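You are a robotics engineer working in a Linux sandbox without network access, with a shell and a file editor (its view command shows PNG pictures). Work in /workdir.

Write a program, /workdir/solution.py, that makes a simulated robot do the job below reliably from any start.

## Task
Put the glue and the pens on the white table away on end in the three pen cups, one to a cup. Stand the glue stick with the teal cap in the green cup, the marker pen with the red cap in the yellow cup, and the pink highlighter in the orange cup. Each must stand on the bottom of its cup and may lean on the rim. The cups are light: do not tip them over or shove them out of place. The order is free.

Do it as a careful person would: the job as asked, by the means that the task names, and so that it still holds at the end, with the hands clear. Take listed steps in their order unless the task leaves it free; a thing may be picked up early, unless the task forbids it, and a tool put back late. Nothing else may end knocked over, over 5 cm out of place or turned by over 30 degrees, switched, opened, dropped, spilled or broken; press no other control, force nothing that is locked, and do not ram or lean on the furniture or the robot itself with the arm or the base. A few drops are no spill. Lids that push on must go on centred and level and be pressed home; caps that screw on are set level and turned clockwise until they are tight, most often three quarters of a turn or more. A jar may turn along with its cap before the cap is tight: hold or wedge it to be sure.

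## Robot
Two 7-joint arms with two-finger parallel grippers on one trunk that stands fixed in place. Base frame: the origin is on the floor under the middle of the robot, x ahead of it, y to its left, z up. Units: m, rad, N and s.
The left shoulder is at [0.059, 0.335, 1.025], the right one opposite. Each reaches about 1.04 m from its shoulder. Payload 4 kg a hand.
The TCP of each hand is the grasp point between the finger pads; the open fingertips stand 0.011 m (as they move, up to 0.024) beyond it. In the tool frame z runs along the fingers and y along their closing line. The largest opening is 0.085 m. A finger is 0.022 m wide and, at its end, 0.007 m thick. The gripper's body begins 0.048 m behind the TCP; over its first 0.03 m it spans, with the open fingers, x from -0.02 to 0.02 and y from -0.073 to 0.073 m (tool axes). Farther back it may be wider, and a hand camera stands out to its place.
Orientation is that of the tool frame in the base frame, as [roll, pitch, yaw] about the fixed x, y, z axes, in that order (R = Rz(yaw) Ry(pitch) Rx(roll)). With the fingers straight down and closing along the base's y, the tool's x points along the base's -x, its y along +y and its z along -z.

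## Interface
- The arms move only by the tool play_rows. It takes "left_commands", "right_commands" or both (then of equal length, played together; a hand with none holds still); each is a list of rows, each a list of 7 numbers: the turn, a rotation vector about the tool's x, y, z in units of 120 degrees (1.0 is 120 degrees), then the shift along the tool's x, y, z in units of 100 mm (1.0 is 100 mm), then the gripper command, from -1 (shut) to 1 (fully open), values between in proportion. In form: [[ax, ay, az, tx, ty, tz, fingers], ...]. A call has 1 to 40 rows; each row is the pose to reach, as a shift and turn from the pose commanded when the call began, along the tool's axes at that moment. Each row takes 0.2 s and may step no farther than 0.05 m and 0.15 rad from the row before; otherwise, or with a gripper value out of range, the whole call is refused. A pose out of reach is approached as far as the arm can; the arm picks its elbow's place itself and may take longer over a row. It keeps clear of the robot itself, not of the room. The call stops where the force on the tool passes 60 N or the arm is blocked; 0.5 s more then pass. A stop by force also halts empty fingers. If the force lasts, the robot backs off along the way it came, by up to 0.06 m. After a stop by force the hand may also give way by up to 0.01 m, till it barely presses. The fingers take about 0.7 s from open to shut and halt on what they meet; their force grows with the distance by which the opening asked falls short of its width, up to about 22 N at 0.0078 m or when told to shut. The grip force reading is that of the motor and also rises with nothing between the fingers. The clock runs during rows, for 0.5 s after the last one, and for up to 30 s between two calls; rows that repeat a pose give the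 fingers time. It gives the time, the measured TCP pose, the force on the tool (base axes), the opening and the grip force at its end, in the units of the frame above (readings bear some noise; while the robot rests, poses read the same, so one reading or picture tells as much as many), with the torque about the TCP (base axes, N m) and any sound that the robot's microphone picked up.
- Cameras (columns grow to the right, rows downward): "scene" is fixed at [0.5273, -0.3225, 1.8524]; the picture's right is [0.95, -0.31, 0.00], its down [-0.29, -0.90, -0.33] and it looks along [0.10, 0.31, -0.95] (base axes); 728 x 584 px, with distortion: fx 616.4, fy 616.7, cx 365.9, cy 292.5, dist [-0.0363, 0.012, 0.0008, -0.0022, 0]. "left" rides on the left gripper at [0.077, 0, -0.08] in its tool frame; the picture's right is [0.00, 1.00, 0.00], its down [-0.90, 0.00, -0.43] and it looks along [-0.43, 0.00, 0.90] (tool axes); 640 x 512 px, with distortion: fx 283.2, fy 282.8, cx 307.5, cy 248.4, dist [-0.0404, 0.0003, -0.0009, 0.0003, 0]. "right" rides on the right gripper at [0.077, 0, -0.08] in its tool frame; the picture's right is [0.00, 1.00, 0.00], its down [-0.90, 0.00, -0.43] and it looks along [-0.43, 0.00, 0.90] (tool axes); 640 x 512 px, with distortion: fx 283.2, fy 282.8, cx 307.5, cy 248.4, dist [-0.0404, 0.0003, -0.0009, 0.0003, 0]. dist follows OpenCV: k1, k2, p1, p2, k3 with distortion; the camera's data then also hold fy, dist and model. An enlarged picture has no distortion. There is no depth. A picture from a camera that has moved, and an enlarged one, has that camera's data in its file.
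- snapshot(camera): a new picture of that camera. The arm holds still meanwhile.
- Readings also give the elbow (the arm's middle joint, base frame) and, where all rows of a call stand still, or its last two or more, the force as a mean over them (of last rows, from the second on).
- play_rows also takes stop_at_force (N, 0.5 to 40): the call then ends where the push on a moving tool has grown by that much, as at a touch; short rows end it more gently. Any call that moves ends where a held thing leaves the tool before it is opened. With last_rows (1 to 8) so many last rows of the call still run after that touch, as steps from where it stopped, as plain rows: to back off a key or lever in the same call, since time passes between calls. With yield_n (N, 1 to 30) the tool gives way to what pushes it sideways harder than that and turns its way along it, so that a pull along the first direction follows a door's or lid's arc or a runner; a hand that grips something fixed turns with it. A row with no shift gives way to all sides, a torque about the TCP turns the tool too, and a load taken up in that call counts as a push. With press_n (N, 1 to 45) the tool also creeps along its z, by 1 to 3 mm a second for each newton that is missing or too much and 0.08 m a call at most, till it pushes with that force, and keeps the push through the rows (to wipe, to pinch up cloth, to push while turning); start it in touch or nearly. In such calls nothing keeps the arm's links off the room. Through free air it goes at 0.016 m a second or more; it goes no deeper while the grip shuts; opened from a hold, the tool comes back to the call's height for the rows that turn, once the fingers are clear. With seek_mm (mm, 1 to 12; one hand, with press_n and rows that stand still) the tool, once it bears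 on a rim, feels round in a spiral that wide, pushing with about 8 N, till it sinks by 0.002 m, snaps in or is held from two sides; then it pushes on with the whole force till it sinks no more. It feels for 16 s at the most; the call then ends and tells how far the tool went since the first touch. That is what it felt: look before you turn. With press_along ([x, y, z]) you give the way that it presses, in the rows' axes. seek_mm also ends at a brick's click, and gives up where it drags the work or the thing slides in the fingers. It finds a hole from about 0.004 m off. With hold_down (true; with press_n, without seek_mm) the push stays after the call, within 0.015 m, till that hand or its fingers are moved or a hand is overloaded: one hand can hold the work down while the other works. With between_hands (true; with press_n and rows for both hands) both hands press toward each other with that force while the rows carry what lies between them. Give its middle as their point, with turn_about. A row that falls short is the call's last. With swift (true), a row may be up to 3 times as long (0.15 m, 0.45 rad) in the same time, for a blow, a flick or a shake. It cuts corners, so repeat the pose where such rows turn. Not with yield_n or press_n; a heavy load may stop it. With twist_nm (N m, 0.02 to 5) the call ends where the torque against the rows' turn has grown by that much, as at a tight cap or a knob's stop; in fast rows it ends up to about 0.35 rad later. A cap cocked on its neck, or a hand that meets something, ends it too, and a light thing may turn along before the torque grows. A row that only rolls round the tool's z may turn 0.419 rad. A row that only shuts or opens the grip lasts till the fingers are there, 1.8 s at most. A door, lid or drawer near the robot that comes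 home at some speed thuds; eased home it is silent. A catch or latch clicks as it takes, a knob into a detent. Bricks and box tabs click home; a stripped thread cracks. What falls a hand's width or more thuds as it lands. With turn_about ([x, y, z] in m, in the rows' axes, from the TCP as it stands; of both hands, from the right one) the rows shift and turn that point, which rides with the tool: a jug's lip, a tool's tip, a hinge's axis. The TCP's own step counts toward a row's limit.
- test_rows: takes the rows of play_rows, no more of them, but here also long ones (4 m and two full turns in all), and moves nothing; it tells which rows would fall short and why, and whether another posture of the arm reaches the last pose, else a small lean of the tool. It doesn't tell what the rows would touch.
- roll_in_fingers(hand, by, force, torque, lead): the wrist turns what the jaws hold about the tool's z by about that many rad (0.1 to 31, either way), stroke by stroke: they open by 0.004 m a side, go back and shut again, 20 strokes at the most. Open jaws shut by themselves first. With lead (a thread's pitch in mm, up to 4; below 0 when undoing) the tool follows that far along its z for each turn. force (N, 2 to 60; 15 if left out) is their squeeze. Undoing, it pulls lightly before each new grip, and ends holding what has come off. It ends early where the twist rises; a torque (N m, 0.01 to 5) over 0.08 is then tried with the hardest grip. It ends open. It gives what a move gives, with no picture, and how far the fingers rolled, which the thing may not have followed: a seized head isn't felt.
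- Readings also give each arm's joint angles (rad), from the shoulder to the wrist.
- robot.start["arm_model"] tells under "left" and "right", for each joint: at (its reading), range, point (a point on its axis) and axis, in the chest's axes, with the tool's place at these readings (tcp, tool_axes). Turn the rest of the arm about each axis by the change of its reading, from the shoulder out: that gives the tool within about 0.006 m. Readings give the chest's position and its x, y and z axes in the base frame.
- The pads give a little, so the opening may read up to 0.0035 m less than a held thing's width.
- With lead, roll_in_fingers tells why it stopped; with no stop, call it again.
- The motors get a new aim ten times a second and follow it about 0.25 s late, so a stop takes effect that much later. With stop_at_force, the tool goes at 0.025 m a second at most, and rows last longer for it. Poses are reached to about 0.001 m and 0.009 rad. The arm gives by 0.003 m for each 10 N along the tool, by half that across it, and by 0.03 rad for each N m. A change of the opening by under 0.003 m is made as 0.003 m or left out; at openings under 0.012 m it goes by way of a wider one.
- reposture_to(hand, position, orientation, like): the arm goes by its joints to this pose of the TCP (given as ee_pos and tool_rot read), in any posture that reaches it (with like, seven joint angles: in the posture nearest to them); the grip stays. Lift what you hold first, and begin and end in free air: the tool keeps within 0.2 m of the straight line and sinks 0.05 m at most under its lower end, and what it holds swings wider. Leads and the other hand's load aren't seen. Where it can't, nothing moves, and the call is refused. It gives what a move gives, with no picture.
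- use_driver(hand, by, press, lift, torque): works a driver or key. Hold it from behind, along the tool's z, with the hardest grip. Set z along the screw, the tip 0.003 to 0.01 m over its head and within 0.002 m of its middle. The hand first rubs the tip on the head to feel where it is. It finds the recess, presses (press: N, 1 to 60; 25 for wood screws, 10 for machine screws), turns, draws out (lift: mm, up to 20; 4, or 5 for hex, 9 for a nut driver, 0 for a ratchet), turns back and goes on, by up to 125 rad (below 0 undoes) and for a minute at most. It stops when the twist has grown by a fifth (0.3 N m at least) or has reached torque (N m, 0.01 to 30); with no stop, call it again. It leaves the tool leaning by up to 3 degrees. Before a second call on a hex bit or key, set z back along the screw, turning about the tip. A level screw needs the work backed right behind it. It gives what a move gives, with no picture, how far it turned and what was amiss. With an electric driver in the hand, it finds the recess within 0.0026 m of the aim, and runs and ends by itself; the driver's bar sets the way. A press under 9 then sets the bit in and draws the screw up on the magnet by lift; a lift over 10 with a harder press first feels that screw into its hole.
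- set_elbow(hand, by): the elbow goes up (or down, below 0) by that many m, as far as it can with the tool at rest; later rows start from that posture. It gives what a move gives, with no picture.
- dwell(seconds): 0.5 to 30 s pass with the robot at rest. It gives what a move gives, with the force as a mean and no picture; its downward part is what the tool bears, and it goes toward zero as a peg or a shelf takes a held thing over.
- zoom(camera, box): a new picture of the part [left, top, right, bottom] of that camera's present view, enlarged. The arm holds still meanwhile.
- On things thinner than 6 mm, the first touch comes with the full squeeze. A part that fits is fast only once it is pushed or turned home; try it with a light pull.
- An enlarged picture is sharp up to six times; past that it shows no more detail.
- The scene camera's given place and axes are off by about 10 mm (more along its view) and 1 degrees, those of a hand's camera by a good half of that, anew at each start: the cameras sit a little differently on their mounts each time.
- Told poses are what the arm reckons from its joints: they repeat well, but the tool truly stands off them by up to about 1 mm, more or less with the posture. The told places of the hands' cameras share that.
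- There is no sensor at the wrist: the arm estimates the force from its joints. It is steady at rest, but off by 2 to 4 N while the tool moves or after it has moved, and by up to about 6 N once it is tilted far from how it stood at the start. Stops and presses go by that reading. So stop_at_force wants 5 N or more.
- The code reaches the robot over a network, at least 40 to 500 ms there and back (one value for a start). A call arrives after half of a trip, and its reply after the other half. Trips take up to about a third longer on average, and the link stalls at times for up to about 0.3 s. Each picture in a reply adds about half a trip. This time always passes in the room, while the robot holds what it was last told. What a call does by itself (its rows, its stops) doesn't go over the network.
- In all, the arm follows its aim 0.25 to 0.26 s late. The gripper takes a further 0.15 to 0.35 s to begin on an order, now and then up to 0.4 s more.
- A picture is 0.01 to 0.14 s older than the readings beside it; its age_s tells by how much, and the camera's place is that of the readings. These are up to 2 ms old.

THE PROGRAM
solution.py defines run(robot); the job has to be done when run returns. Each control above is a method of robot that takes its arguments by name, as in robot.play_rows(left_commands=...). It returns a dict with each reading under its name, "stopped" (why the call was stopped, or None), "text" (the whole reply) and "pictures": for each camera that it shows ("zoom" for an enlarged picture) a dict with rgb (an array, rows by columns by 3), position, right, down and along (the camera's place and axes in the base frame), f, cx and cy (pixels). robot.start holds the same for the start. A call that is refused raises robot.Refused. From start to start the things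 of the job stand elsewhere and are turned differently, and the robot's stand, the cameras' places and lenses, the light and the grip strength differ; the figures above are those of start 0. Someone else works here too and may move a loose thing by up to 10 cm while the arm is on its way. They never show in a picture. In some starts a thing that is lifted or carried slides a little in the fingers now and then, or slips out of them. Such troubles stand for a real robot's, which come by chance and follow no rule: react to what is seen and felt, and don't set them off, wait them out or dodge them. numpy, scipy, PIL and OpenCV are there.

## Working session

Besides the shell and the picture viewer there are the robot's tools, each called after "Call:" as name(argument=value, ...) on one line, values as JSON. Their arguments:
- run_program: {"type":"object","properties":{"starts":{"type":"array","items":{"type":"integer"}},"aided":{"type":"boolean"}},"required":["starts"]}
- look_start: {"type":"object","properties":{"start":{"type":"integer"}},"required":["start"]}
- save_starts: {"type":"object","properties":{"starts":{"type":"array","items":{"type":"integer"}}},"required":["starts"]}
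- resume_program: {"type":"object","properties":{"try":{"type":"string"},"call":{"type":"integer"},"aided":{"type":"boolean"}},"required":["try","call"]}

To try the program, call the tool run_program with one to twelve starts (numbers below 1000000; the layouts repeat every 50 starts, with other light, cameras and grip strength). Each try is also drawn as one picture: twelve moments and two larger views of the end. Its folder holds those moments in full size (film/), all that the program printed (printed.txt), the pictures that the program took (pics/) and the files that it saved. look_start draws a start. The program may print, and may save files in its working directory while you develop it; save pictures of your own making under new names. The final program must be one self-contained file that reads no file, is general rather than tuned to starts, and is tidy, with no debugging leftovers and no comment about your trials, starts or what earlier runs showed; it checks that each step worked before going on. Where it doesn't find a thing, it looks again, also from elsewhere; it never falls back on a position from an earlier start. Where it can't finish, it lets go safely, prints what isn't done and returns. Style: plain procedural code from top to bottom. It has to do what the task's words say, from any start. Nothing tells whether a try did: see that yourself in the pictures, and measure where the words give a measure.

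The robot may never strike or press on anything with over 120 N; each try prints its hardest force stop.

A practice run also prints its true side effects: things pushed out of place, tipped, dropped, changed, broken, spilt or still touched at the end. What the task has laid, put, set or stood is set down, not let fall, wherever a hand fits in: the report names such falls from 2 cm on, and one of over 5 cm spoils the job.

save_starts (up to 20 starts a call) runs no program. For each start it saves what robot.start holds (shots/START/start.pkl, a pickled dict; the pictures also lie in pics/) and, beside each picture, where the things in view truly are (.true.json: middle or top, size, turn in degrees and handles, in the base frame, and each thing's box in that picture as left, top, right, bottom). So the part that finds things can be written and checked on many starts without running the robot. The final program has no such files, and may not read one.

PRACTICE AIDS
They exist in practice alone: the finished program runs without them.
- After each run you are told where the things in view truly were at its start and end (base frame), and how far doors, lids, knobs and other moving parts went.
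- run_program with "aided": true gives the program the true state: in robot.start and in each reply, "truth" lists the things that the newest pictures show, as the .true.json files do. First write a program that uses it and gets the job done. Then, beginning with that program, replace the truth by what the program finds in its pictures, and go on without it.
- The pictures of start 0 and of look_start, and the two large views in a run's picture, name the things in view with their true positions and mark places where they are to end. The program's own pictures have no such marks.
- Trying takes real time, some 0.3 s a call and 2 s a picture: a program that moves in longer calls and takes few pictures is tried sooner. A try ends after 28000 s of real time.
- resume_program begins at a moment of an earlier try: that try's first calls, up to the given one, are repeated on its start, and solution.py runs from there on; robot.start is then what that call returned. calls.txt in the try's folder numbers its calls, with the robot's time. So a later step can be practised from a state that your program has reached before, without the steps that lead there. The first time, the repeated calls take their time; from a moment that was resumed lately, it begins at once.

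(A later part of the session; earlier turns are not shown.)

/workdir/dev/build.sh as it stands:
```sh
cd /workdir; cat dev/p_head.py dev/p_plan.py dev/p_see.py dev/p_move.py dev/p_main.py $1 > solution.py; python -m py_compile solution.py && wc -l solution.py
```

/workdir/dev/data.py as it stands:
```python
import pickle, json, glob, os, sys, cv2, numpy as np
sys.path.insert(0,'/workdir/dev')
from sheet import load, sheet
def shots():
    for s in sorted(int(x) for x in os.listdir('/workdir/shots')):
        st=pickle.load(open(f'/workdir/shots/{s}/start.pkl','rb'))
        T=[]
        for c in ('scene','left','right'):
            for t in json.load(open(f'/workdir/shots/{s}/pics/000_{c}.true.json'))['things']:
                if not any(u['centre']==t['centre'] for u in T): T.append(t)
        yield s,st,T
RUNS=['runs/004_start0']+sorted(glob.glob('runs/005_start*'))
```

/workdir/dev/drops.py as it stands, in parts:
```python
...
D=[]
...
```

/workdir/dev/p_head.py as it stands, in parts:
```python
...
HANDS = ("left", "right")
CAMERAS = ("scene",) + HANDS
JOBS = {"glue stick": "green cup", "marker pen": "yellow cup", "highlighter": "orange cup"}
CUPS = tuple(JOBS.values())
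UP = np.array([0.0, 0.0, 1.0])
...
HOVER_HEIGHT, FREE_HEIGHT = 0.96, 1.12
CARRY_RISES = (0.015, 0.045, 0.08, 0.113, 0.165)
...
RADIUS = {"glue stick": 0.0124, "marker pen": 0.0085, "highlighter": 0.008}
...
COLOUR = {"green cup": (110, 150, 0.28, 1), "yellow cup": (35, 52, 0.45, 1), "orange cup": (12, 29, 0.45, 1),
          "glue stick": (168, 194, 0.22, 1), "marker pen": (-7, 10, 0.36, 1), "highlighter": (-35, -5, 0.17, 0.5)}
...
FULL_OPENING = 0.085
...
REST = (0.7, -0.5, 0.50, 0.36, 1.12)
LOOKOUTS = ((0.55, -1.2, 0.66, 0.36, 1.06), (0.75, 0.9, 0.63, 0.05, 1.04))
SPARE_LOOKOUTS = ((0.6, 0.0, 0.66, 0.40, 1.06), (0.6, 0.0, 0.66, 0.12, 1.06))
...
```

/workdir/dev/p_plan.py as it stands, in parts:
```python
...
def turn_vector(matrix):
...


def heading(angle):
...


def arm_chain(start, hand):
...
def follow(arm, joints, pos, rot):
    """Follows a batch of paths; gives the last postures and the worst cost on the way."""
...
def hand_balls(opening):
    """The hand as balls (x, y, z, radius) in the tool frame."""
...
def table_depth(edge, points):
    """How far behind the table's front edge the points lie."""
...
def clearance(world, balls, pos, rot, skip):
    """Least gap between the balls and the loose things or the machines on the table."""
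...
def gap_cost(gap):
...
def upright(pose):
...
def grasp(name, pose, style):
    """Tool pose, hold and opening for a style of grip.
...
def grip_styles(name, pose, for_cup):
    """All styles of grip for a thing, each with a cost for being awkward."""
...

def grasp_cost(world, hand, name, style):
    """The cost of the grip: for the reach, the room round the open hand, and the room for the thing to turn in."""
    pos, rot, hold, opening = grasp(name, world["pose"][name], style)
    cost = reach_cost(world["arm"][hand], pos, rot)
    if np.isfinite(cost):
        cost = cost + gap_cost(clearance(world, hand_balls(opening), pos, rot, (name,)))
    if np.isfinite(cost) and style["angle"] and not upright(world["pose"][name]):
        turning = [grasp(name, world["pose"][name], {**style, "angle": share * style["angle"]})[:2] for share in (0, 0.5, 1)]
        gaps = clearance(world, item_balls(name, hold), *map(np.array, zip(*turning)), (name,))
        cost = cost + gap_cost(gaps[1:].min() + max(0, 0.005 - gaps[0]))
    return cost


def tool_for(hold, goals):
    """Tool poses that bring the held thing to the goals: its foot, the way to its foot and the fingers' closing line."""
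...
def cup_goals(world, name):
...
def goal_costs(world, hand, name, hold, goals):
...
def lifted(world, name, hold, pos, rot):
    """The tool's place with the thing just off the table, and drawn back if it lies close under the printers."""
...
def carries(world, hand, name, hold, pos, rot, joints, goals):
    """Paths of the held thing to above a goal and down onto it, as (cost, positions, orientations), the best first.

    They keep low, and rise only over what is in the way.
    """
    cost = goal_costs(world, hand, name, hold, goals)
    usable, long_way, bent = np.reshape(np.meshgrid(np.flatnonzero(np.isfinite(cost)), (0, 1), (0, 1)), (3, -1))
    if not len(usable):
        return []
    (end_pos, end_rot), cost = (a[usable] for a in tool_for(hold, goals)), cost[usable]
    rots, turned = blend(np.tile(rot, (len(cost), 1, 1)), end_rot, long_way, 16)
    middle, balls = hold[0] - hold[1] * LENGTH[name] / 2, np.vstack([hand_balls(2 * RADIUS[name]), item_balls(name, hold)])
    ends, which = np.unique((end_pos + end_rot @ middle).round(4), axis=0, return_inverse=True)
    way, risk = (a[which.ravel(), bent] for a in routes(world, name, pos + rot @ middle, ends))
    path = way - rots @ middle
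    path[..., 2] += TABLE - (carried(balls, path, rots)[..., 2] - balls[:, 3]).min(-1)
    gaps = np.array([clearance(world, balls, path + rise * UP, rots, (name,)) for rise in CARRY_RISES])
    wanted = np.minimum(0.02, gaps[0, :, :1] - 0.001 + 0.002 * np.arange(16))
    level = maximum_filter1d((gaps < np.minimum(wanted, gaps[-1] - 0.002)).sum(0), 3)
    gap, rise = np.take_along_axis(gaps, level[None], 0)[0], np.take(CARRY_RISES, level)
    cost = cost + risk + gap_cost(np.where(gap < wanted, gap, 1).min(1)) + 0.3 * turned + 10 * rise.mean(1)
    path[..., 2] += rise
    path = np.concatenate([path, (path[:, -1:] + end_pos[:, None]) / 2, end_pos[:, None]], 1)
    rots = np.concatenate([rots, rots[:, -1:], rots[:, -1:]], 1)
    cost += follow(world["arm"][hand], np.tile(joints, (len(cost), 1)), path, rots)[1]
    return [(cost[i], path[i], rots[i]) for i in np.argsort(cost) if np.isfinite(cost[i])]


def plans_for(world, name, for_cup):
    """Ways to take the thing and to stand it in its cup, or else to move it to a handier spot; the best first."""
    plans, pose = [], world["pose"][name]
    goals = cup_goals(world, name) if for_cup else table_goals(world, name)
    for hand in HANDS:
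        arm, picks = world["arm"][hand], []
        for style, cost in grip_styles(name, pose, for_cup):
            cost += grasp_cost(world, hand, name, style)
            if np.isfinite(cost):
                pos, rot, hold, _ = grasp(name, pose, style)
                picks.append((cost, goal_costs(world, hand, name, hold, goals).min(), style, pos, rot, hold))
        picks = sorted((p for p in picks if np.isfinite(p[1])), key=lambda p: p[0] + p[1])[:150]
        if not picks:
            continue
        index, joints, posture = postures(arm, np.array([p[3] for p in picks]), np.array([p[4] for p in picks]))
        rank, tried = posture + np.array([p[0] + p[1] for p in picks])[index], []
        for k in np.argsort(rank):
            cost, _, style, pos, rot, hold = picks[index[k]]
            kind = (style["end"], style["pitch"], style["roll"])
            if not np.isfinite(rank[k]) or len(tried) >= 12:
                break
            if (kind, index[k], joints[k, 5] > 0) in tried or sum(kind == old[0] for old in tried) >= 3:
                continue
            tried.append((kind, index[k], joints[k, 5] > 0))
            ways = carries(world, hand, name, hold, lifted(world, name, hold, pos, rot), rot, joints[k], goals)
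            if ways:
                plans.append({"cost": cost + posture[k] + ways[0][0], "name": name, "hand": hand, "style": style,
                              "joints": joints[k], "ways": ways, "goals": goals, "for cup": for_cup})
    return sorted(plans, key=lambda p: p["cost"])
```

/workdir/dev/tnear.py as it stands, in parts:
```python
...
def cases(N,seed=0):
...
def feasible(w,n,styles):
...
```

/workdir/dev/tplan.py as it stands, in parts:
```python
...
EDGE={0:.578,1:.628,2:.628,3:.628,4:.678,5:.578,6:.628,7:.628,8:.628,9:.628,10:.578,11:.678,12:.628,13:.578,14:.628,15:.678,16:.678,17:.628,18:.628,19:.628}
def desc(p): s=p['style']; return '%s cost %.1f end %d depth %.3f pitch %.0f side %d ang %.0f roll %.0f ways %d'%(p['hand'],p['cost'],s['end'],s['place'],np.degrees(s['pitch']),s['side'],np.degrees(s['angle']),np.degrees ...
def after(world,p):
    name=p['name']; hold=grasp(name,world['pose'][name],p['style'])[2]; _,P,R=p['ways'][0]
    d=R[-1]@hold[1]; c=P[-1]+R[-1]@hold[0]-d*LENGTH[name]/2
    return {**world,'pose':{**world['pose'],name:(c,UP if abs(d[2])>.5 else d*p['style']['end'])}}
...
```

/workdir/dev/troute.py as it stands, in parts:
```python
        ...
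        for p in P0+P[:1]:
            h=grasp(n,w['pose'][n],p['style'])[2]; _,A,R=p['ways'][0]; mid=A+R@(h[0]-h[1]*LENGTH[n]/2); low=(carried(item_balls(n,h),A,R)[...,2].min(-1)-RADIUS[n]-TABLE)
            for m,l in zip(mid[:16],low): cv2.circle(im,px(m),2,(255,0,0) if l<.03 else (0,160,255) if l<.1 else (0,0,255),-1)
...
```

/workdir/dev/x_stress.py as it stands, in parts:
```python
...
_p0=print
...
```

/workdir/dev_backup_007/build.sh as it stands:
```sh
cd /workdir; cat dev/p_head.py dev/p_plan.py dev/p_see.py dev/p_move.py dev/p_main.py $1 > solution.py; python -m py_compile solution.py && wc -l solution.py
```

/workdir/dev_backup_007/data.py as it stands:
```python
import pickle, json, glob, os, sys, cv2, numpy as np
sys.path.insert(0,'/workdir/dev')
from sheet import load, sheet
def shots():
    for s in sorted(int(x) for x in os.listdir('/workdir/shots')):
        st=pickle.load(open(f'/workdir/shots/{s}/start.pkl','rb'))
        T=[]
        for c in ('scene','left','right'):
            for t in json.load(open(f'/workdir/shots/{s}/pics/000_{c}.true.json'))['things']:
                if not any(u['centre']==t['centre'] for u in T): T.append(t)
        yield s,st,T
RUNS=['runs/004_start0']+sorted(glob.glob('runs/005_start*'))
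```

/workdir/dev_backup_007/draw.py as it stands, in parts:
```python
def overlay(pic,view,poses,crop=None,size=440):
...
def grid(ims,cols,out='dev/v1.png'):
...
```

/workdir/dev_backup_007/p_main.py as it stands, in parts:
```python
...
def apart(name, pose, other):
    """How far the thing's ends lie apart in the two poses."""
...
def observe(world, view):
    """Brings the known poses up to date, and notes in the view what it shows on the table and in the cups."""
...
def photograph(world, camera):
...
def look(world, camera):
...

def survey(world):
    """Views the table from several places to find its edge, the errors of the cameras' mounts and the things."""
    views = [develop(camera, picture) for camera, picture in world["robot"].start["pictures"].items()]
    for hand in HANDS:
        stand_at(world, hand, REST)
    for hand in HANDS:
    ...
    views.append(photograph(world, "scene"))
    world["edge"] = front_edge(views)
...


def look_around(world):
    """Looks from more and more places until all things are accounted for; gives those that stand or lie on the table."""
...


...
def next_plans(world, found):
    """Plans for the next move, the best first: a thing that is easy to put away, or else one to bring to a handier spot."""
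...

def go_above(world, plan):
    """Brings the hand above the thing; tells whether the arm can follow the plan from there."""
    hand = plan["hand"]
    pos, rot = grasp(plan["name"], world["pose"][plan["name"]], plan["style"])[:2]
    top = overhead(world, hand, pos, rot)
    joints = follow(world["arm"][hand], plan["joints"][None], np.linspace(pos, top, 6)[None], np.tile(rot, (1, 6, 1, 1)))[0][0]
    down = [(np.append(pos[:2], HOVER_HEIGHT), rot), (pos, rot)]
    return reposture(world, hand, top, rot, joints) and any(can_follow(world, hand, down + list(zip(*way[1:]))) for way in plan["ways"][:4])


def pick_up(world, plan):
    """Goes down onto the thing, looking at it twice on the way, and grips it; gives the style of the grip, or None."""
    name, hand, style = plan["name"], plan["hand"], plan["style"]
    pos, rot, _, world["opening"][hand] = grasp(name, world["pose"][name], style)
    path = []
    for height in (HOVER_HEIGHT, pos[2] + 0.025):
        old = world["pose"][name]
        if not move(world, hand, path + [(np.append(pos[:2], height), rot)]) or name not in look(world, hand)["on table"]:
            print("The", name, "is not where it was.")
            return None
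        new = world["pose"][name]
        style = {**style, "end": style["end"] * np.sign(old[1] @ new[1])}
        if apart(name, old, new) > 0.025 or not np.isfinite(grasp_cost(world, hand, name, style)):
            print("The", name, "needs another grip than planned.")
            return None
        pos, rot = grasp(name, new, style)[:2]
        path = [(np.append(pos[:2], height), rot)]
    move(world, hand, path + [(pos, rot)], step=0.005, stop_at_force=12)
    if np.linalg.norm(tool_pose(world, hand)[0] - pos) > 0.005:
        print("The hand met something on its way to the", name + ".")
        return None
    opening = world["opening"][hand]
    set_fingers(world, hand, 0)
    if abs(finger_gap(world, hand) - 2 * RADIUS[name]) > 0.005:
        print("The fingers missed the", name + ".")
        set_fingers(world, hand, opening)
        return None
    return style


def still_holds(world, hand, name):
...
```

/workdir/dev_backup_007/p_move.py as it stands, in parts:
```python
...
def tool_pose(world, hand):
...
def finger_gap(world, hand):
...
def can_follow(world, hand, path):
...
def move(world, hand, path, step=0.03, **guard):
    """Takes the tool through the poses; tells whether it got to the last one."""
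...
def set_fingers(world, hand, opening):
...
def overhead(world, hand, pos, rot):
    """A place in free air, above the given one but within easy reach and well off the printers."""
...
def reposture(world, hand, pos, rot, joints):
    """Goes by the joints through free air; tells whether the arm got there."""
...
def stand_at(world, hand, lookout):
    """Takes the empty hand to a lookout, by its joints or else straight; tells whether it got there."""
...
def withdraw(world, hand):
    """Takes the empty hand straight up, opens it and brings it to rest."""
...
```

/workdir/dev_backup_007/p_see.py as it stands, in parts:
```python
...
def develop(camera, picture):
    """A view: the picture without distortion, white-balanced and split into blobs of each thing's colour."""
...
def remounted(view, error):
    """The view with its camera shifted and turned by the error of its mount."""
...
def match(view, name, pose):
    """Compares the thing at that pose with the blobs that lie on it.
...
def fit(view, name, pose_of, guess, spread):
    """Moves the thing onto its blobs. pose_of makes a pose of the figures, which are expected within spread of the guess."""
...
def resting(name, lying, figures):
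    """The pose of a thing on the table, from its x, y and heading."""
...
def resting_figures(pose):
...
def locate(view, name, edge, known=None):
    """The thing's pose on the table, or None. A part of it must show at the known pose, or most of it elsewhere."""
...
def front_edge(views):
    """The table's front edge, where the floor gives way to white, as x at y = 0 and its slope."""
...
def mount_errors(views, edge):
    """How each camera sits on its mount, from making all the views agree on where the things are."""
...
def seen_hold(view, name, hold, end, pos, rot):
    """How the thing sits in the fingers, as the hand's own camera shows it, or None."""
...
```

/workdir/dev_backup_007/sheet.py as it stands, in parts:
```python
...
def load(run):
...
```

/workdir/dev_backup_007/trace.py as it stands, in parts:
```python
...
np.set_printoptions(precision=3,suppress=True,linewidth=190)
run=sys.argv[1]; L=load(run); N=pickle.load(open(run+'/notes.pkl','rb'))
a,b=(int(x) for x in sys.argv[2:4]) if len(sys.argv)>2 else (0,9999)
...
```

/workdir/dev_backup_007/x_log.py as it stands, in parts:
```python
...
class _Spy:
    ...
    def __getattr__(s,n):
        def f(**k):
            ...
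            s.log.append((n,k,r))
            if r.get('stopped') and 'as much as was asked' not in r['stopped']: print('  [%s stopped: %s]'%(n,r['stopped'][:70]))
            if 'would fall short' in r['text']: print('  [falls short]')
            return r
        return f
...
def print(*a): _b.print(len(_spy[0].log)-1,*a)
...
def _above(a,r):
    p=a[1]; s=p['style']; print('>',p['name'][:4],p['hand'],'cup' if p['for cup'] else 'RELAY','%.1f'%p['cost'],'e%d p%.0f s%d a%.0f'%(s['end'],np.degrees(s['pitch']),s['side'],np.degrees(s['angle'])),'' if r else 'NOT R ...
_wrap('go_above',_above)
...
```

```bash
cd /workdir && python - <<'E'
s=open('dev/p_plan.py').read()
s=s.replace("wanted = np.minimum(0.02, gaps[0, :, :1] - 0.001 + 0.002 * np.arange(16))","wanted = np.minimum(0.02, clearance(world, balls, pos, rot, (name,)) - 0.001 + 0.002 * np.arange(16))")
open('dev/p_plan.py','w').write(s)

s=open('dev/p_main.py').read()
a=s.index('def survey(world):'); b=s.index('def look_around(world):')
s=s[:a]+'''def spot(world, hand, names):
    """Looks with the hand's camera, then with the others, for things on the table; gives the first view and whether all showed."""
    views, missing = [], set(names)
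    for camera in sorted(CAMERAS, key=lambda camera: camera != hand):
        views.append(look(world, camera))
        missing -= views[-1]["on table"]
        if not missing:
            break
    return views[0], not missing


def survey(world):
    """Views the table from several places to find its edge, the errors of the cameras' mounts and the things."""
    views = [develop(camera, picture) for camera, picture in world["robot"].start["pictures"].items()]
    for hand in HANDS:
        stand_at(world, hand, REST)
    for lookouts in (LOOKOUTS, SPARE_LOOKOUTS):
        for hand in HANDS:
            views += [photograph(world, hand) for lookout in lookouts + (REST,) if stand_at(world, hand, lookout)]
        views.append(photograph(world, "scene"))
        world["edge"] = front_edge(views)
        if world["edge"] is not None:
            break
    else:
        print("The table could not be made out.")
        return False
    world["mount"] = mount_errors(views, world["edge"])
    views = [remounted(view, world["mount"][view["camera"]]) for view in views]
    world["edge"] = front_edge(views) or world["edge"]
    for view in views:
        observe(world, view)
    return True


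'''+s[b:]
a=s.index('def go_above(world, plan):')
s=s[:a]+'''def go_above(world, plan):
    """Brings the hand above the thing; tells whether the arm can follow the plan from there."""
    hand = plan["hand"]
    pos, rot = grasp(plan["name"], world["pose"][plan["name"]], plan["style"])[:2]
    top = overhead(world, hand, pos, rot)
    joints = follow(world["arm"][hand], plan["joints"][None], np.linspace(pos, top, 6)[None], np.tile(rot, (1, 6, 1, 1)))[0][0]
    down = [(np.append(pos[:2], HOVER_HEIGHT), rot), (pos, rot)]
    return reposture(world, hand, top, rot, joints) and any(can_follow(world, hand, down + path) for path in plan["paths"][:6])


def descend(world, hand, pos, rot):
    """Moves over a place and gently down to it; tells whether nothing was in the way."""
    above = np.append(pos[:2], tool_pose(world, hand)[0][2])
    move(world, hand, [(above, rot), (pos, rot)], step=0.005, stop_at_force=12)
    return np.linalg.norm(tool_pose(world, hand)[0] - pos) < 0.005


def pick_up(world, plan):
    """Goes down onto the thing, looking at it twice on the way, and grips it; gives the style of the grip, or None."""
    name, hand, style = plan["name"], plan["hand"], plan["style"]
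    pos, rot, _, opening = grasp(name, world["pose"][name], style)
    world["opening"][hand] = opening
    free = move(world, hand, [(np.append(pos[:2], HOVER_HEIGHT), rot)])
    for rise in (0.025, 0):
        old = world["pose"][name]
        if not free:
            break
        if not spot(world, hand, [name])[1] or apart(name, old, world["pose"][name]) > 0.025:
            print("The", name, "is not where it was.")
            return None
        style = {**style, "end": style["end"] * np.sign(old[1] @ world["pose"][name][1])}
        if not np.isfinite(grasp_cost(world, hand, name, style, 0.002)):
            print("The", name, "needs another grip than planned.")
            return None
        pos, rot = grasp(name, world["pose"][name], style)[:2]
        free = descend(world, hand, pos + rise * UP, rot)
    if not free:
        print("The hand met something on its way to the", name + ".")
        return None
    set_fingers(world, hand, 0)
    if abs(finger_gap(world, hand) - 2 * RADIUS[name]) > 0.005:
        print("The fingers missed the", name + ".")
        set_fingers(world, hand, opening)
        return None
    return style


def still_holds(world, hand, name):
    return finger_gap(world, hand) > RADIUS[name] and "left the tool" not in (world["reading"]["stopped"] or "")


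def checked_hold(world, plan, view, hold, end):
    """The hold as the view shows it, or None if the thing sits too badly to be stood in its cup."""
    seen = seen_hold(view, plan["name"], hold, end, *tool_pose(world, plan["hand"]))
    if seen is None:
        return hold if not plan["for cup"] or plan["name"] in world["put back"] else None
    if seen[1] @ hold[1] < np.cos(0.45) or (plan["for cup"] and seen[1][2] < 0.25):
        return None
    slid = seen[0] - hold[0]
    return seen if np.linalg.norm(np.cross(slid, hold[1])) > 0.005 or abs(slid @ hold[1]) > 0.008 else hold


def lower(world, hand, pos, rot):
    """Lowers the held thing till it bears on something; tells whether that is at the expected height."""
    descend(world, hand, pos + CARRY_RISES[0] * UP, rot)
    for _ in range(2):
        if 0.004 < tool_pose(world, hand)[0][2] - pos[2] < 0.025:
            move(world, hand, [(pos - 0.01 * UP, rot)], step=0.0015, stop_at_force=6)
    return tool_pose(world, hand)[0][2] - pos[2] < 0.012


def set_down(world, plan, pos, rot):
    """Lowers the thing onto its goal and lets go; if it doesn't stand as it should, raises it again. Tells which."""
    name, hand, cup = plan["name"], plan["hand"], JOBS[plan["name"]]
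    height, old = tool_pose(world, hand)[0][2], world["pose"][cup]
    stands = lower(world, hand, pos, rot)
    if not still_holds(world, hand, name):
        return False
    if stands and plan["for cup"]:
        stands = spot(world, hand, [cup])[1] and apart(cup, old, world["pose"][cup]) < 0.01
    if stands:
        set_fingers(world, hand, finger_gap(world, hand) + 0.008)
    else:
        move(world, hand, [(np.append(pos[:2], height), rot)], step=0.01)
    return stands


def put_back(world, hand, name, trail):
    """Takes the held thing back along the way that it came, and sets it down where it was."""
    print("The", name, "goes back onto the table.")
    world["put back"].add(name)
    move(world, hand, [(pos + 0.01 * UP, rot) for pos, rot in trail[:0:-1]])
    if still_holds(world, hand, name):
        move(world, hand, trail[:1], step=0.003, stop_at_force=8)
        set_fingers(world, hand, finger_gap(world, hand) + 0.012)


def carry(world, plan, style):
    """Lifts the gripped thing and sets it down at its goal, checking on the way how it sits and that the goal is still there."""
    name, hand, cup = plan["name"], plan["hand"], JOBS[plan["name"]]
    hold, (pos, rot) = grasp(name, world["pose"].pop(name), plan["style"] | style)[2], tool_pose(world, hand)
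    trail = [(pos, rot), (lifted(world, name, hold, pos, rot), rot)]
    move(world, hand, trail[1:], step=0.008)
    for _ in range(6):
        if not still_holds(world, hand, name):
            break
        travelled = len(trail) > 2
        view, in_sight = spot(world, hand, [cup] if travelled else list(world["pose"]))
        hold, (pos, rot) = checked_hold(world, plan, view, hold, style["end"]), tool_pose(world, hand)
        if hold is None:
            break
        goals = cup_goals(world, name) if plan["for cup"] else plan["goals"]
        end_pos, end_rot = tool_for(hold, goals)
        off = np.linalg.norm(end_pos[:, :2] - pos[:2], axis=1) + 0.1 * np.linalg.norm(turn_vector(rot.T @ end_rot), axis=1)
        off[~np.isfinite(goal_costs(world, hand, name, hold, goals))] = np.inf
        if off.min() > 0.025:
            ways = carries(world, hand, name, hold, pos, rot, np.array(world["reading"][hand + "_joint angles"]), goals)
            path = next((path for _, path in ways[:12] if can_follow(world, hand, path)), None)
            if path is None:
                break
            arrived = move(world, hand, path[:-2])
            trail += path[:1 + np.argmin([np.linalg.norm(p - tool_pose(world, hand)[0]) for p, _ in path[:-2]])]
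            if not arrived:
                break
        elif (in_sight or not plan["for cup"]) and set_down(world, plan, end_pos[off.argmin()], end_rot[off.argmin()]):
            if plan["for cup"]:
                world["done"].add(name)
            return
    if still_holds(world, hand, name):
        put_back(world, hand, name, trail)
    else:
        print("The", name, "slipped out of the fingers.")


def attempt(world, plans):
    """Carries out the first of the plans that the arm can follow, and brings the hand back to rest."""
    for plan in plans[:3]:
        world["tried"].append(plan)
        if go_above(world, plan):
            style = pick_up(world, plan)
            if style is not None:
                world["held"] = plan["name"]
                carry(world, plan, style)
                world["held"] = None
            withdraw(world, plan["hand"])
            return
        stand_at(world, plan["hand"], REST)


def run(robot):
    world = {"robot": robot, "reading": robot.start, "arm": {hand: arm_chain(robot.start, hand) for hand in HANDS},
             "opening": dict.fromkeys(HANDS, FULL_OPENING), "pose": {}, "grain": {}, "held": None,
             "done": set(), "put back": set(), "tried": []}
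    plans = next_plans(world, look_around(world)) if survey(world) else []
    while plans:
        attempt(world, plans)
        plans = next_plans(world, look_around(world))
    for name, cup in JOBS.items():
        print("The", name, "stands in the" if name in world["done"] else "has NOT been put into the", cup + ".")
'''
s=s.replace('plan["style"] | style)','style)')
open('dev/p_main.py','w').write(s)

s=open('dev/p_plan.py').read()
s=s.replace("as (cost, positions, orientations), the best first.","each with its cost, the best first.")
s=s.replace("return [(cost[i], path[i], rots[i]) for i in np.argsort(cost) if np.isfinite(cost[i])]","return [(cost[i], list(zip(path[i], rots[i]))) for i in np.argsort(cost)[:12] if np.isfinite(cost[i])]")
s=s.replace('"joints": joints[k], "ways": ways, "goals": goals','"joints": joints[k], "paths": [path for _, path in ways], "goals": goals')
s=s.replace('''def grasp_cost(world, hand, name, style):''','''def grasp_cost(world, hand, name, style, leeway=0):''')
s=s.replace('''gap_cost(clearance(world, hand_balls(opening), pos, rot, (name,)))''','''gap_cost(clearance(world, hand_balls(opening), pos, rot, (name,)) + leeway)''')
s=s.replace('''gap_cost(gaps[1:].min() + max(0, 0.005 - gaps[0]))''','''gap_cost(gaps[1:].min() + max(0, 0.005 - gaps[0]) + leeway)''')
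open('dev/p_plan.py','w').write(s)
s=open('dev/p_main.py').read().replace("for _, path in ways[:12] if","for _, path in ways if")
open('dev/p_main.py','w').write(s)
s=open('dev/tplan.py').read().replace("len(p['ways'])","len(p['paths'])").replace("_,P,R=p['ways'][0]","P,R=map(np.array,zip(*p['paths'][0]))")
open('dev/tplan.py','w').write(s)
s=open('dev/troute.py').read().replace("_,A,R=p['ways'][0]","A,R=map(np.array,zip(*p['paths'][0]))")
open('dev/troute.py','w').write(s)
s=open('dev/x_log.py').read().replace("a%.0f'%(s['end'],np.degrees(s['pitch']),s['side'],np.degrees(s['angle']))","a%.0f r%.0f d%.0f'%(s['end'],np.degrees(s['pitch']),s['side'],np.degrees(s['angle']),np.degrees(s['roll']),1000*s['place'])")
s=s.replace("if r.get('stopped') and 'as much as was asked' not in r['stopped']:","if r.get('stopped') and 'as much as was asked' not in r['stopped'] and 'left the tool' not in r['stopped']:").replace("            if 'would fall short' in r['text']: print('  [falls short]')\n","")
open('dev/x_log.py','w').write(s)
E
cat > dev/tnear2.py <<'E'
from tnear import *
C=cases(int(sys.argv[2]),int(sys.argv[1])); R={}
for s,n,w in C:
    P=plans_for(w,n,True); res='direct'
    if not P or P[0]['cost']>12:
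        Q=plans_for(w,n,False)
        res=('relay' if plans_for(after(w,Q[0]),n,True) else 'relay-bad') if Q else 'costly' if P else 'none'
        if res in('none','relay-bad'):
            p=w['pose'][n]; cup=min(CUPS,key=lambda c:np.linalg.norm(w['pose'][c][0]-p[0])); d=w['pose'][cup][0]-p[0]
            print(res,s,n,'grip' if feasible(w,n,[x[0] for x in grip_styles(n,p,False)]) else 'nogrip','depth %.3f y %.2f hd %.0f'%(table_depth(w['edge'],p[0]),p[0][1],np.degrees(np.arctan2(p[1][1],p[1][0]))%180),cup,d[:2]*100,flush=True)
    R[res]=R.get(res,0)+1
print(R)
E
(python dev/tnear2.py 1 60 > dev/o1.txt 2>&1 & python dev/tnear2.py 2 60 > dev/o2.txt 2>&1; wait); cat dev/o1.txt dev/o2.txt
```

```text
none 16 marker pen nogrip depth 0.182 y -0.12 hd 14 yellow cup [-1.63  4.  ]
none 2 highlighter nogrip depth 0.180 y -0.22 hd 9 orange cup [-3.81  3.88]
{'direct': 32, 'none': 2, 'relay': 26}
none 19 glue stick nogrip depth 0.185 y 0.41 hd 108 green cup [-4.4  -1.64]
none 19 highlighter nogrip depth 0.188 y -0.22 hd 178 orange cup [-3.39 -4.18]
none 10 highlighter nogrip depth 0.163 y -0.14 hd 66 orange cup [-5.38 -1.34]
none 15 highlighter nogrip depth 0.148 y -0.19 hd 168 orange cup [-4.2  -3.44]
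none 5 highlighter nogrip depth 0.212 y -0.13 hd 52 orange cup [-6.47 -0.96]
{'direct': 34, 'relay': 21, 'none': 5}
```

```bash
cd /workdir && cat >> dev/x_stress.py <<'E'
_np=next_plans
def next_plans(world, found):
    if found|world['done']!=set(COLOUR):
        _p0('UNACCOUNTED',set(COLOUR)-found-world['done']); return []
    return _np(world,found)
_MAXD=8
E
cat dev/x_log.py dev/x_stress.py > dev/x_tmp.py; sh dev/build.sh dev/x_tmp.py
```

```text
1034 solution.py
```

Call:
run_program(starts=[52,54,61,62], aided=true)

```text
start 52: the program ran to its end; ended at 324 s after 135 calls; force stops 0; side effects: none; picture: runs/009_start52/film.png
truly, at the start (base frame, m): glue stick middle [0.737, -0.019, 0.818], turned 2.0 degrees; pen cup middle [0.739, 0.442, 0.815], turned 178.0 degrees; marker pen middle [0.706, 0.081, 0.779], turned 165.0 degrees; pen cup middle [0.817, -0.006, 0.815], turned 57.0 degrees; highlighter middle [0.769, -0.282, 0.778], turned -54.0 degrees; pen cup middle [0.77, -0.18, 0.815], turned -90.0 degrees
truly, at the end (base frame, m): glue stick middle [0.74, 0.444, 0.822], turned 7.0 degrees; pen cup middle [0.739, 0.442, 0.815], turned 177.0 degrees; marker pen middle [0.817, -0.004, 0.842], turned -43.0 degrees; pen cup middle [0.819, -0.007, 0.815], turned 57.0 degrees; highlighter middle [0.781, -0.181, 0.834], turned 170.0 degrees; pen cup middle [0.769, -0.183, 0.815], turned -90.0 degrees
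truly, parts that move: second filament printer home button slides from 0 (shut) to 3 (open) mm: -0 at the start, -0 to -0 on the way, -0 at the end; second filament printer heat button slides from 0 (shut) to 3 (open) mm: -0 at the start, -0 to -0 on the way, -0 at the end; second filament printer feed button slides from 0 (shut) to 3 (open) mm: -0 at the start, -0 to -0 on the way, -0 at the end; second filament printer print button slides from 0 (shut) to 3 (open) mm: -0 at the start, -0 to -0 on the way, -0 at the end; second filament printer stop button slides from 0 (shut) to 3 (open) mm: -0 at the start, -0 to -0 on the way, -0 at the end; second filament printer first levelling wheel turns from -90 (shut) to 90 (open) degrees: 0 at the start, 0 to 0 on the way, 0 at the end; second filament printer second levelling wheel turns from -90 (shut) to 90 (open) degrees: 0 at the start, 0 to 0 on the way, 0 at the end; second filament printer file button slides from 0 (shut) to 3 (open) mm: -0 at the start, -0 to -0 on the way, -0 at the end
96 > high right RELAY 11.2 e1 p10 s1 a0 r0 d69 
135 The glue stick stands in the green cup.
135 The marker pen stands in the yellow cup.
135 The highlighter stands in the orange cup.

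start 54: the program ran to its end; ended at 216 s after 59 calls; force stops 0; side effects: none; picture: runs/009_start54/film.png
truly, at the start (base frame, m): glue stick middle [0.718, 0.18, 0.818], turned 91.0 degrees; pen cup middle [0.745, 0.45, 0.815], turned 87.0 degrees; marker pen middle [0.745, -0.105, 0.779], turned -91.0 degrees; pen cup middle [0.815, -0.025, 0.815], turned -123.0 degrees; highlighter middle [0.723, -0.38, 0.778], turned -115.0 degrees; pen cup middle [0.762, -0.262, 0.815], turned -180.0 degrees
truly, at the end (base frame, m): glue stick middle [0.805, 0.399, 0.783], turned 11.0 degrees; pen cup middle [0.745, 0.45, 0.815], turned 87.0 degrees; marker pen middle [0.745, -0.105, 0.779], turned -91.0 degrees; pen cup middle [0.815, -0.025, 0.815], turned -123.0 degrees; highlighter middle [0.723, -0.38, 0.778], turned -115.0 degrees; pen cup middle [0.762, -0.262, 0.815], turned -180.0 degrees
truly, parts that move: second filament printer home button slides from 0 (shut) to 3 (open) mm: -0 at the start, -0 to -0 on the way, -0 at the end; second filament printer heat button slides from 0 (shut) to 3 (open) mm: -0 at the start, -0 to -0 on the way, -0 at the end; second filament printer feed button slides from 0 (shut) to 3 (open) mm: -0 at the start, -0 to -0 on the way, -0 at the end; second filament printer print button slides from 0 (shut) to 3 (open) mm: -0 at the start, -0 to -0 on the way, -0 at the end; second filament printer stop button slides from 0 (shut) to 3 (open) mm: -0 at the start, -0 to -0 on the way, -0 at the end; second filament printer file button slides from 0 (shut) to 3 (open) mm: -0 at the start, -0 to -0 on the way, -0 at the end; second filament printer second levelling wheel turns from -90 (shut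) to 90 (open) degrees: 0 at the start, 0 to 0 on the way, 0 at the end; laser printer toner door turns from 0 (shut) to 88 (open) degrees: -0 at the start, -0 to -0 on the way, -0 at the end
59 UNACCOUNTED {'glue stick'}
59 The glue stick has NOT been put into the green cup.
59 The marker pen has NOT been put into the yellow cup.
59 The highlighter has NOT been put into the orange cup.

start 61: the program ran to its end; ended at 820 s after 338 calls; force stops 0; side effects: none; picture: runs/009_start61/film.png
truly, at the start (base frame, m): glue stick middle [0.782, 0.146, 0.818], turned -3.0 degrees; pen cup middle [0.733, 0.51, 0.815], turned -69.0 degrees; marker pen middle [0.751, -0.03, 0.779], turned 122.0 degrees; pen cup middle [0.882, 0.005, 0.815], turned -88.0 degrees; highlighter middle [0.837, -0.446, 0.778], turned -74.0 degrees; pen cup middle [0.831, -0.199, 0.815], turned 108.0 degrees
truly, at the end (base frame, m): glue stick middle [0.719, 0.536, 0.822], turned -31.0 degrees; pen cup middle [0.719, 0.53, 0.815], turned -55.0 degrees; marker pen middle [0.879, 0.006, 0.841], turned 10.0 degrees; pen cup middle [0.882, 0.005, 0.815], turned -88.0 degrees; highlighter middle [0.827, -0.178, 0.832], turned 18.0 degrees; pen cup middle [0.833, -0.18, 0.815], turned 80.0 degrees
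truly, parts that move: second filament printer home button slides from 0 (shut) to 3 (open) mm: -0 at the start, -0 to -0 on the way, -0 at the end; second filament printer heat button slides from 0 (shut) to 3 (open) mm: -0 at the start, -0 to -0 on the way, -0 at the end; second filament printer feed button slides from 0 (shut) to 3 (open) mm: -0 at the start, -0 to -0 on the way, -0 at the end; second filament printer print button slides from 0 (shut) to 3 (open) mm: -0 at the start, -0 to -0 on the way, -0 at the end; second filament printer stop button slides from 0 (shut) to 3 (open) mm: -0 at the start, -0 to -0 on the way, -0 at the end; second filament printer file button slides from 0 (shut) to 3 (open) mm: -0 at the start, -0 to -0 on the way, -0 at the end; laser printer toner door turns from 0 (shut) to 88 (open) degrees: -0 at the start, -0 to -0 on the way, -0 at the end; laser printer test page button slides from 0 (shut) to 3 (open) mm: -0 at the start, -0 to -0 on the way, -0 at the end
101 > high right RELAY 12.6 e1 p50 s1 a0 r0 d7 
146 > glue left RELAY 14.4 e1 p20 s1 a12 r0 d69 
214 The glue stick is not where it was.
220 > glue left RELAY 25.0 e1 p20 s1 a0 r15 d7 
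222 The glue stick needs another grip than planned.
228 > glue left RELAY 29.9 e1 p20 s1 a0 r24 d7 
301 The glue stick goes back onto the table.
310 > glue left RELAY 22.4 e1 p20 s1 a0 r0 d54 
312 The glue stick is not where it was.
338 The glue stick stands in the green cup.
338 The marker pen stands in the yellow cup.
338 The highlighter stands in the orange cup.

start 62: the program ran to its end; ended at 669 s after 272 calls; force stops 0; side effects: none; picture: runs/009_start62/film.png
truly, at the start (base frame, m): glue stick middle [0.641, 0.173, 0.818], turned 81.0 degrees; pen cup middle [0.7, 0.368, 0.815], turned -106.0 degrees; marker pen middle [0.674, -0.016, 0.779], turned -79.0 degrees; pen cup middle [0.821, 0.022, 0.815], turned 3.0 degrees; highlighter middle [0.834, -0.337, 0.778], turned 115.0 degrees; pen cup middle [0.68, -0.31, 0.815], turned 109.0 degrees
truly, at the end (base frame, m): glue stick middle [0.741, 0.212, 0.783], turned -30.0 degrees; pen cup middle [0.7, 0.368, 0.815], turned -106.0 degrees; marker pen middle [0.817, 0.022, 0.841], turned 20.0 degrees; pen cup middle [0.821, 0.022, 0.815], turned 3.0 degrees; highlighter middle [0.679, -0.309, 0.835], turned 58.0 degrees; pen cup middle [0.68, -0.31, 0.815], turned 109.0 degrees
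truly, parts that move: second filament printer home button slides from 0 (shut) to 3 (open) mm: -0 at the start, -0 to -0 on the way, -0 at the end; second filament printer heat button slides from 0 (shut) to 3 (open) mm: -0 at the start, -0 to -0 on the way, -0 at the end; second filament printer feed button slides from 0 (shut) to 3 (open) mm: -0 at the start, -0 to -0 on the way, -0 at the end; second filament printer print button slides from 0 (shut) to 3 (open) mm: -0 at the start, -0 to -0 on the way, -0 at the end; second filament printer stop button slides from 0 (shut) to 3 (open) mm: -0 at the start, -0 to -0 on the way, -0 at the end; second filament printer first levelling wheel turns from -90 (shut) to 90 (open) degrees: 0 at the start, 0 to 0 on the way, 0 at the end; second filament printer second levelling wheel turns from -90 (shut) to 90 (open) degrees: 0 at the start, 0 to 0 on the way, 0 at the end; second filament printer file button slides from 0 (shut) to 3 (open) mm: -0 at the start, -0 to -0 on the way, -0 at the end
54 The glue stick is not where it was.
62 The glue stick is not where it was.
70 The glue stick is not where it was.
78 The glue stick is not where it was.
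86 The glue stick is not where it was.
94 The glue stick is not where it was.
102 The glue stick is not where it was.
110 The glue stick is not where it was.
118 The glue stick is not where it was.
126 The glue stick is not where it was.
134 The glue stick is not where it was.
142 The glue stick is not where it was.
150 The glue stick is not where it was.
158 The glue stick is not where it was.
166 The glue stick is not where it was.
174 The glue stick is not where it was.
182 The glue stick is not where it was.
190 The glue stick is not where it was.
272 The glue stick has NOT been put into the green cup.
272 The marker pen stands in the yellow cup.
272 The highlighter stands in the orange cup.
```

```bash
cd /workdir && python dev/drops.py runs/009_*; python dev/trace.py runs/009_start62 47 58 | cut -c1-220; cat dev/sheet.py dev/draw.py
```

```text
runs/009_start52
   51 mark f0.9 h10.3 tilt 82 dep18.5 -> moved 10.3 dep 9.4 z0.780 cup11.2 
   68 mark f0.8 h10.3 tilt 66 dep17.6 -> moved 15.5 dep 4.4 z0.778 cup17.6 
  124 high f0.8 h10.3 tilt 69 dep14.1 -> moved  2.3 dep15.5 z0.834 cup 1.2 
runs/009_start54
   29 glue f0.5 h 0.5 tilt 90 dep14.4 -> moved  4.1 dep13.5 z0.783 cup 7.9 
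runs/009_start61
   29 glue f0.3 h 0.5 tilt 90 dep15.4 -> moved  5.5 dep20.2 z0.783 cup22.0 
   51 glue f0.4 h 1.2 tilt 28 dep15.2 -> moved  4.3 dep14.3 z0.783 cup 9.7 
   96 high f0.6 h 5.4 tilt 59 dep15.0 -> moved  5.7 dep12.2 z0.778 cup 4.1 
  133 high f0.8 h10.3 tilt 72 dep14.5 -> moved  2.7 dep15.1 z0.832 cup 0.6 
  184 glue f0.6 h 7.4 tilt 45 dep12.3 -> moved  7.8 dep 6.0 z0.783 cup 9.1 
  206 glue f0.8 h10.4 tilt 68 dep 8.0 -> moved  5.1 dep 9.4 z0.783 cup 5.3 
  261 glue f0.2 h 1.7 tilt  4 dep11.4 -> moved 17.1 dep18.1 z0.783 cup27.2 
  283 glue f0.8 h10.3 tilt 74 dep 7.7 -> moved 13.4 dep19.4 z0.783 cup18.1 
runs/009_start62
   29 glue f0.1 h 0.5 tilt 90 dep 4.2 -> moved  1.3 dep 3.1 z0.818 cup18.0 
   46 glue f0.7 h10.3 tilt 90 dep11.1 -> moved 12.2 dep11.3 z0.783 cup16.1 
  207 mark f0.2 h 1.1 tilt 15 dep 8.8 -> moved  0.5 dep 9.1 z0.779 cup10.7 
  246 high f0.4 h 7.2 tilt 47 dep12.1 -> moved  7.2 dep 8.8 z0.778 cup 6.3 
47 play_r left t122 [0.735 0.251 0.998] w0.0400 g0 F[ 1.  1. -0.] 
48 play_r left t123 [0.647 0.257 1.12 ] w0.0853 g0 F[ 0.  1. -0.] 
49 repost left t127 [0.5  0.36 1.12] w0.0853 g0 F[-0. -0.  1.] 
50 snapsh scene glue[0.741, 0.212, 0.783]/-30.0/90 mark[0.674, -0.016, 0.779]/-79.0/0 high[0.834, -0.337, 0.778]/115.0/0
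      obs {'mark': (array([ 0.675, -0.016]), -80), 'high': (array([ 0.834, -0.336]), 115), 'glue': (array([0.752, 0.209]), 'up')} ['y', 'g', 'o'] 
51 repost left t133 [0.652 0.226 1.12 ] w0.0853 g0 F[0. 1. 0.] 
52 test_r left
53 play_r left t135 [0.75  0.211 0.96 ] w0.0605 g0 F[1. 1. 1.] 
54 snapsh left glue[0.741, 0.212, 0.783]/-30.0/90 mark[0.674, -0.016, 0.779]/-79.0/0 high[0.834, -0.337, 0.778]/115.0/0
      obs {'mark': (array([ 0.675, -0.016]), -80), 'glue': (array([0.741, 0.212]), 60)} ['y', 'g'] 
55 play_r left t138 [0.75  0.211 1.069] w0.0605 g0 F[ 1. -0. -1.] 
56 play_r left t140 [0.652 0.227 1.12 ] w0.0853 g0 F[-0.  0.  0.] 
57 repost left t144 [0.5  0.36 1.12] w0.0853 g0 F[-1.  0.  2.] 
58 snapsh scene glue[0.741, 0.212, 0.783]/-30.0/90 mark[0.674, -0.016, 0.779]/-79.0/0 high[0.834, -0.337, 0.778]/115.0/0
      obs {'mark': (array([ 0.675, -0.016]), -80), 'high': (array([ 0.834, -0.336]), 115), 'glue': (array([0.752, 0.209]), 'up')} ['y', 'g', 'o'] 
import pickle,cv2,numpy as np,sys
def load(run):
    L=pickle.load(open(f'{run}/log.pkl','rb'))
    for n,k,r in L:
        for p in r.get('pictures',{}).values():
            if 'png' in p: p['rgb']=cv2.imdecode(p.pop('png'),1)[:,:,::-1].copy()
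    return L
def sheet(ims,out,cols=4,w=480):
    h=int(w*0.8); T=[]
    for lab,im in ims:
        im=cv2.resize(im[:,:,::-1],(w,h),interpolation=cv2.INTER_AREA); cv2.putText(im,lab,(4,16),0,0.55,(255,0,255),2); T.append(im)
    while len(T)%cols: T.append(T[0]*0)
    cv2.imwrite(out,np.vstack([np.hstack(T[i:i+cols]) for i in range(0,len(T),cols)]))
if __name__=='__main__':
    L=load(sys.argv[1]); ims=[(f'{i} {c}',p['rgb']) for i,(n,k,r) in enumerate(L) for c,p in r.get('pictures',{}).items()]
    print([l for l,_ in ims])
    if len(sys.argv)>2:
        sel=sys.argv[2:]
        if '-' in sel[0]: a,b=map(int,sel[0].split('-')); sel=[str(i) for i in range(a,b+1)]
        ims=[x for x in ims if x[0].split()[0] in sel]
    sheet(ims,'dev/v1.png',cols=4 if len(ims)>6 else 3 if len(ims)>4 else 2,w=440 if len(ims)>6 else 560)
def overlay(pic,view,poses,crop=None,size=440):
    rgb=cv2.undistort(pic['rgb'],view['lens'],np.array(pic['dist'])); x0,y0,k=0,0,1
    if crop is not None:
        P=np.vstack(outlines(view,*crop)); c=(P.max(0)+P.min(0))/2; r=max(20,(P.max(0)-P.min(0)).max()*0.62); x0,y0=c-r; k=size/(2*r)
        im=cv2.warpAffine(rgb,np.array([[k,0,-k*x0],[0,k,-k*y0]]),(size,size),flags=cv2.INTER_CUBIC)
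    else: im=rgb.copy()
    for n,p in poses.items():
        if p is None: continue
        for o in outlines(view,n,p): cv2.polylines(im,[(((o-[x0,y0])*k).clip(-3000,3000)*16).astype(np.int32)],True,(0,0,255),1,cv2.LINE_AA,4)
        for b in view['blobs'][n]:
            for q in b: cv2.circle(im,tuple(int(x) for x in (q-[x0,y0])*k),0 if k<2 else 1,(255,255,0),-1)
    return im
def grid(ims,cols,out='dev/v1.png'):
    ims=list(ims)
    while len(ims)%cols: ims.append(ims[0]*0)
    cv2.imwrite(out,np.vstack([np.hstack(ims[i:i+cols]) for i in range(0,len(ims),cols)])[:,:,::-1])
```

```bash
cd /workdir && cat > dev/tview.py <<'E'
from t6 import *
exec(open('dev/draw.py').read())
np.set_printoptions(precision=3,suppress=True,linewidth=170)
def setting(run):
    L=load(run); N=pickle.load(open(run+'/notes.pkl','rb')); S=[d for j,w,d in N if w=='survey'][0]
    return L,N,S['mount'],S['edge']
def getview(L,i,mount):
    c,p=next(iter(L[i][2]['pictures'].items())); return p,remounted(develop(c,p),mount[c])
def truepose(L,i,name):
    t=[t for t in L[i][2]['truth'] if t['name']==name]
    if not t: return None
    t=t[0]; c=np.array(t['centre'])
    if name=='glue stick': return (c,UP if c[2]>.8 else heading(np.radians(t['yaw']+90)))
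    return c,heading(np.radians(t['yaw']))
if __name__=='__main__':
    ims=[]; name=[n for n in JOBS if n.startswith(sys.argv[1])][0]
    for arg in sys.argv[2:]:
        run,idx=arg.split(':'); L,N,mount,edge=setting('runs/'+run)
        for i in map(int,idx.split(',')):
            p,v=getview(L,i,mount); tp=truepose(L,i,name)
            if tp is None: continue
            cands=[tp,(tp[0],-tp[1])] if not upright(tp) else [tp]
            res=[fit(v,name,lambda f:resting(name,not upright(c),f),resting_figures(c),(0.004,0.004,0.08)) for c in cands]
            k=int(np.argmax([r['on']*r['shown'] for f,r in res])); r=res[k][1]; tp=cands[k]
            got=locate(v,name,edge); m=match(v,name,got) if got else None
            print(run,i,v['camera'],'true: on %.2f beyond %.2f shown %.2f'%(r['on'],r['beyond'],r['shown']),'| found',None if got is None else (got[0],got[1],'on %.2f shown %.2f'%(m['on'],m['shown'])))
            im=overlay(p,v,{name:tp},(name,tp),300); cv2.putText(im,'%s %d'%(run[-7:],i),(3,15),0,.5,(255,0,0)); ims.append(im)
    grid(ims,5)
E
python dev/tview.py glue 009_start62:50,54 006_start1:179,200 009_start54:$(python - <<'E'
import sys; sys.path.insert(0,'/workdir/dev')
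from data import *
L=load('/workdir/runs/009_start54'); print(','.join(str(i) for i,x in enumerate(L) if x[0]=='snapshot' and i>29))
E
) 009_start61:210,214,218,222,308,312 2>&1 | tail -30
```

```text
009_start62 50 scene true: on 0.87 beyond 0.00 shown 0.61 | found (array([0.752, 0.209, 0.819]), array([0., 0., 1.]), 'on 1.00 shown 0.68')
009_start62 54 left true: on 0.92 beyond 0.08 shown 1.00 | found (array([0.741, 0.212, 0.782]), array([0.498, 0.867, 0.   ]), 'on 0.92 shown 1.00')
006_start1 179 scene true: on 1.00 beyond 0.00 shown 0.81 | found (array([0.68 , 0.2  , 0.819]), array([0., 0., 1.]), 'on 0.82 shown 1.00')
006_start1 200 scene true: on 1.00 beyond 0.00 shown 0.81 | found (array([0.684, 0.202, 0.819]), array([0., 0., 1.]), 'on 0.84 shown 1.00')
009_start54 33 scene true: on 0.89 beyond 0.00 shown 0.55 | found None
009_start54 34 left true: on 0.81 beyond 0.00 shown 0.41 | found None
009_start54 35 right true: on 0.85 beyond 0.00 shown 0.36 | found None
009_start54 37 left true: on 0.92 beyond 0.00 shown 0.68 | found (array([0.805, 0.399, 0.782]), array([-0.177,  0.984,  0.   ]), 'on 0.92 shown 0.68')
009_start54 40 right true: on 0.00 beyond 1.00 shown 0.00 | found None
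009_start54 43 left true: on 0.89 beyond 0.00 shown 0.53 | found None
009_start54 46 right true: on 0.00 beyond 1.00 shown 0.00 | found None
009_start54 49 left true: on 0.92 beyond 0.00 shown 0.73 | found None
009_start54 52 right true: on 0.00 beyond 1.00 shown 0.00 | found None
009_start54 55 left true: on 0.92 beyond 0.00 shown 0.60 | found None
009_start54 58 right true: on 0.00 beyond 1.00 shown 0.00 | found None
009_start61 210 scene true: on 1.00 beyond 0.00 shown 0.79 | found (array([0.767, 0.468, 0.819]), array([0., 0., 1.]), 'on 1.00 shown 0.81')
009_start61 214 left true: on 0.98 beyond 0.02 shown 0.81 | found (array([0.768, 0.546, 0.782]), array([ 0.112, -0.994,  0.   ]), 'on 1.00 shown 0.81')
009_start61 218 scene true: on 1.00 beyond 0.00 shown 0.81 | found (array([0.768, 0.468, 0.819]), array([0., 0., 1.]), 'on 1.00 shown 0.81')
009_start61 222 left true: on 0.90 beyond 0.10 shown 1.00 | found (array([0.77 , 0.545, 0.782]), array([ 0.059, -0.998,  0.   ]), 'on 0.90 shown 1.00')
009_start61 308 scene true: on 1.00 beyond 0.00 shown 0.76 | found (array([0.874, 0.436, 0.782]), array([-0.976,  0.219,  0.   ]), 'on 1.00 shown 0.80')
009_start61 312 left true: on 0.91 beyond 0.09 shown 1.00 | found (array([0.873, 0.434, 0.782]), array([-0.961,  0.276,  0.   ]), 'on 0.92 shown 1.00')
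```

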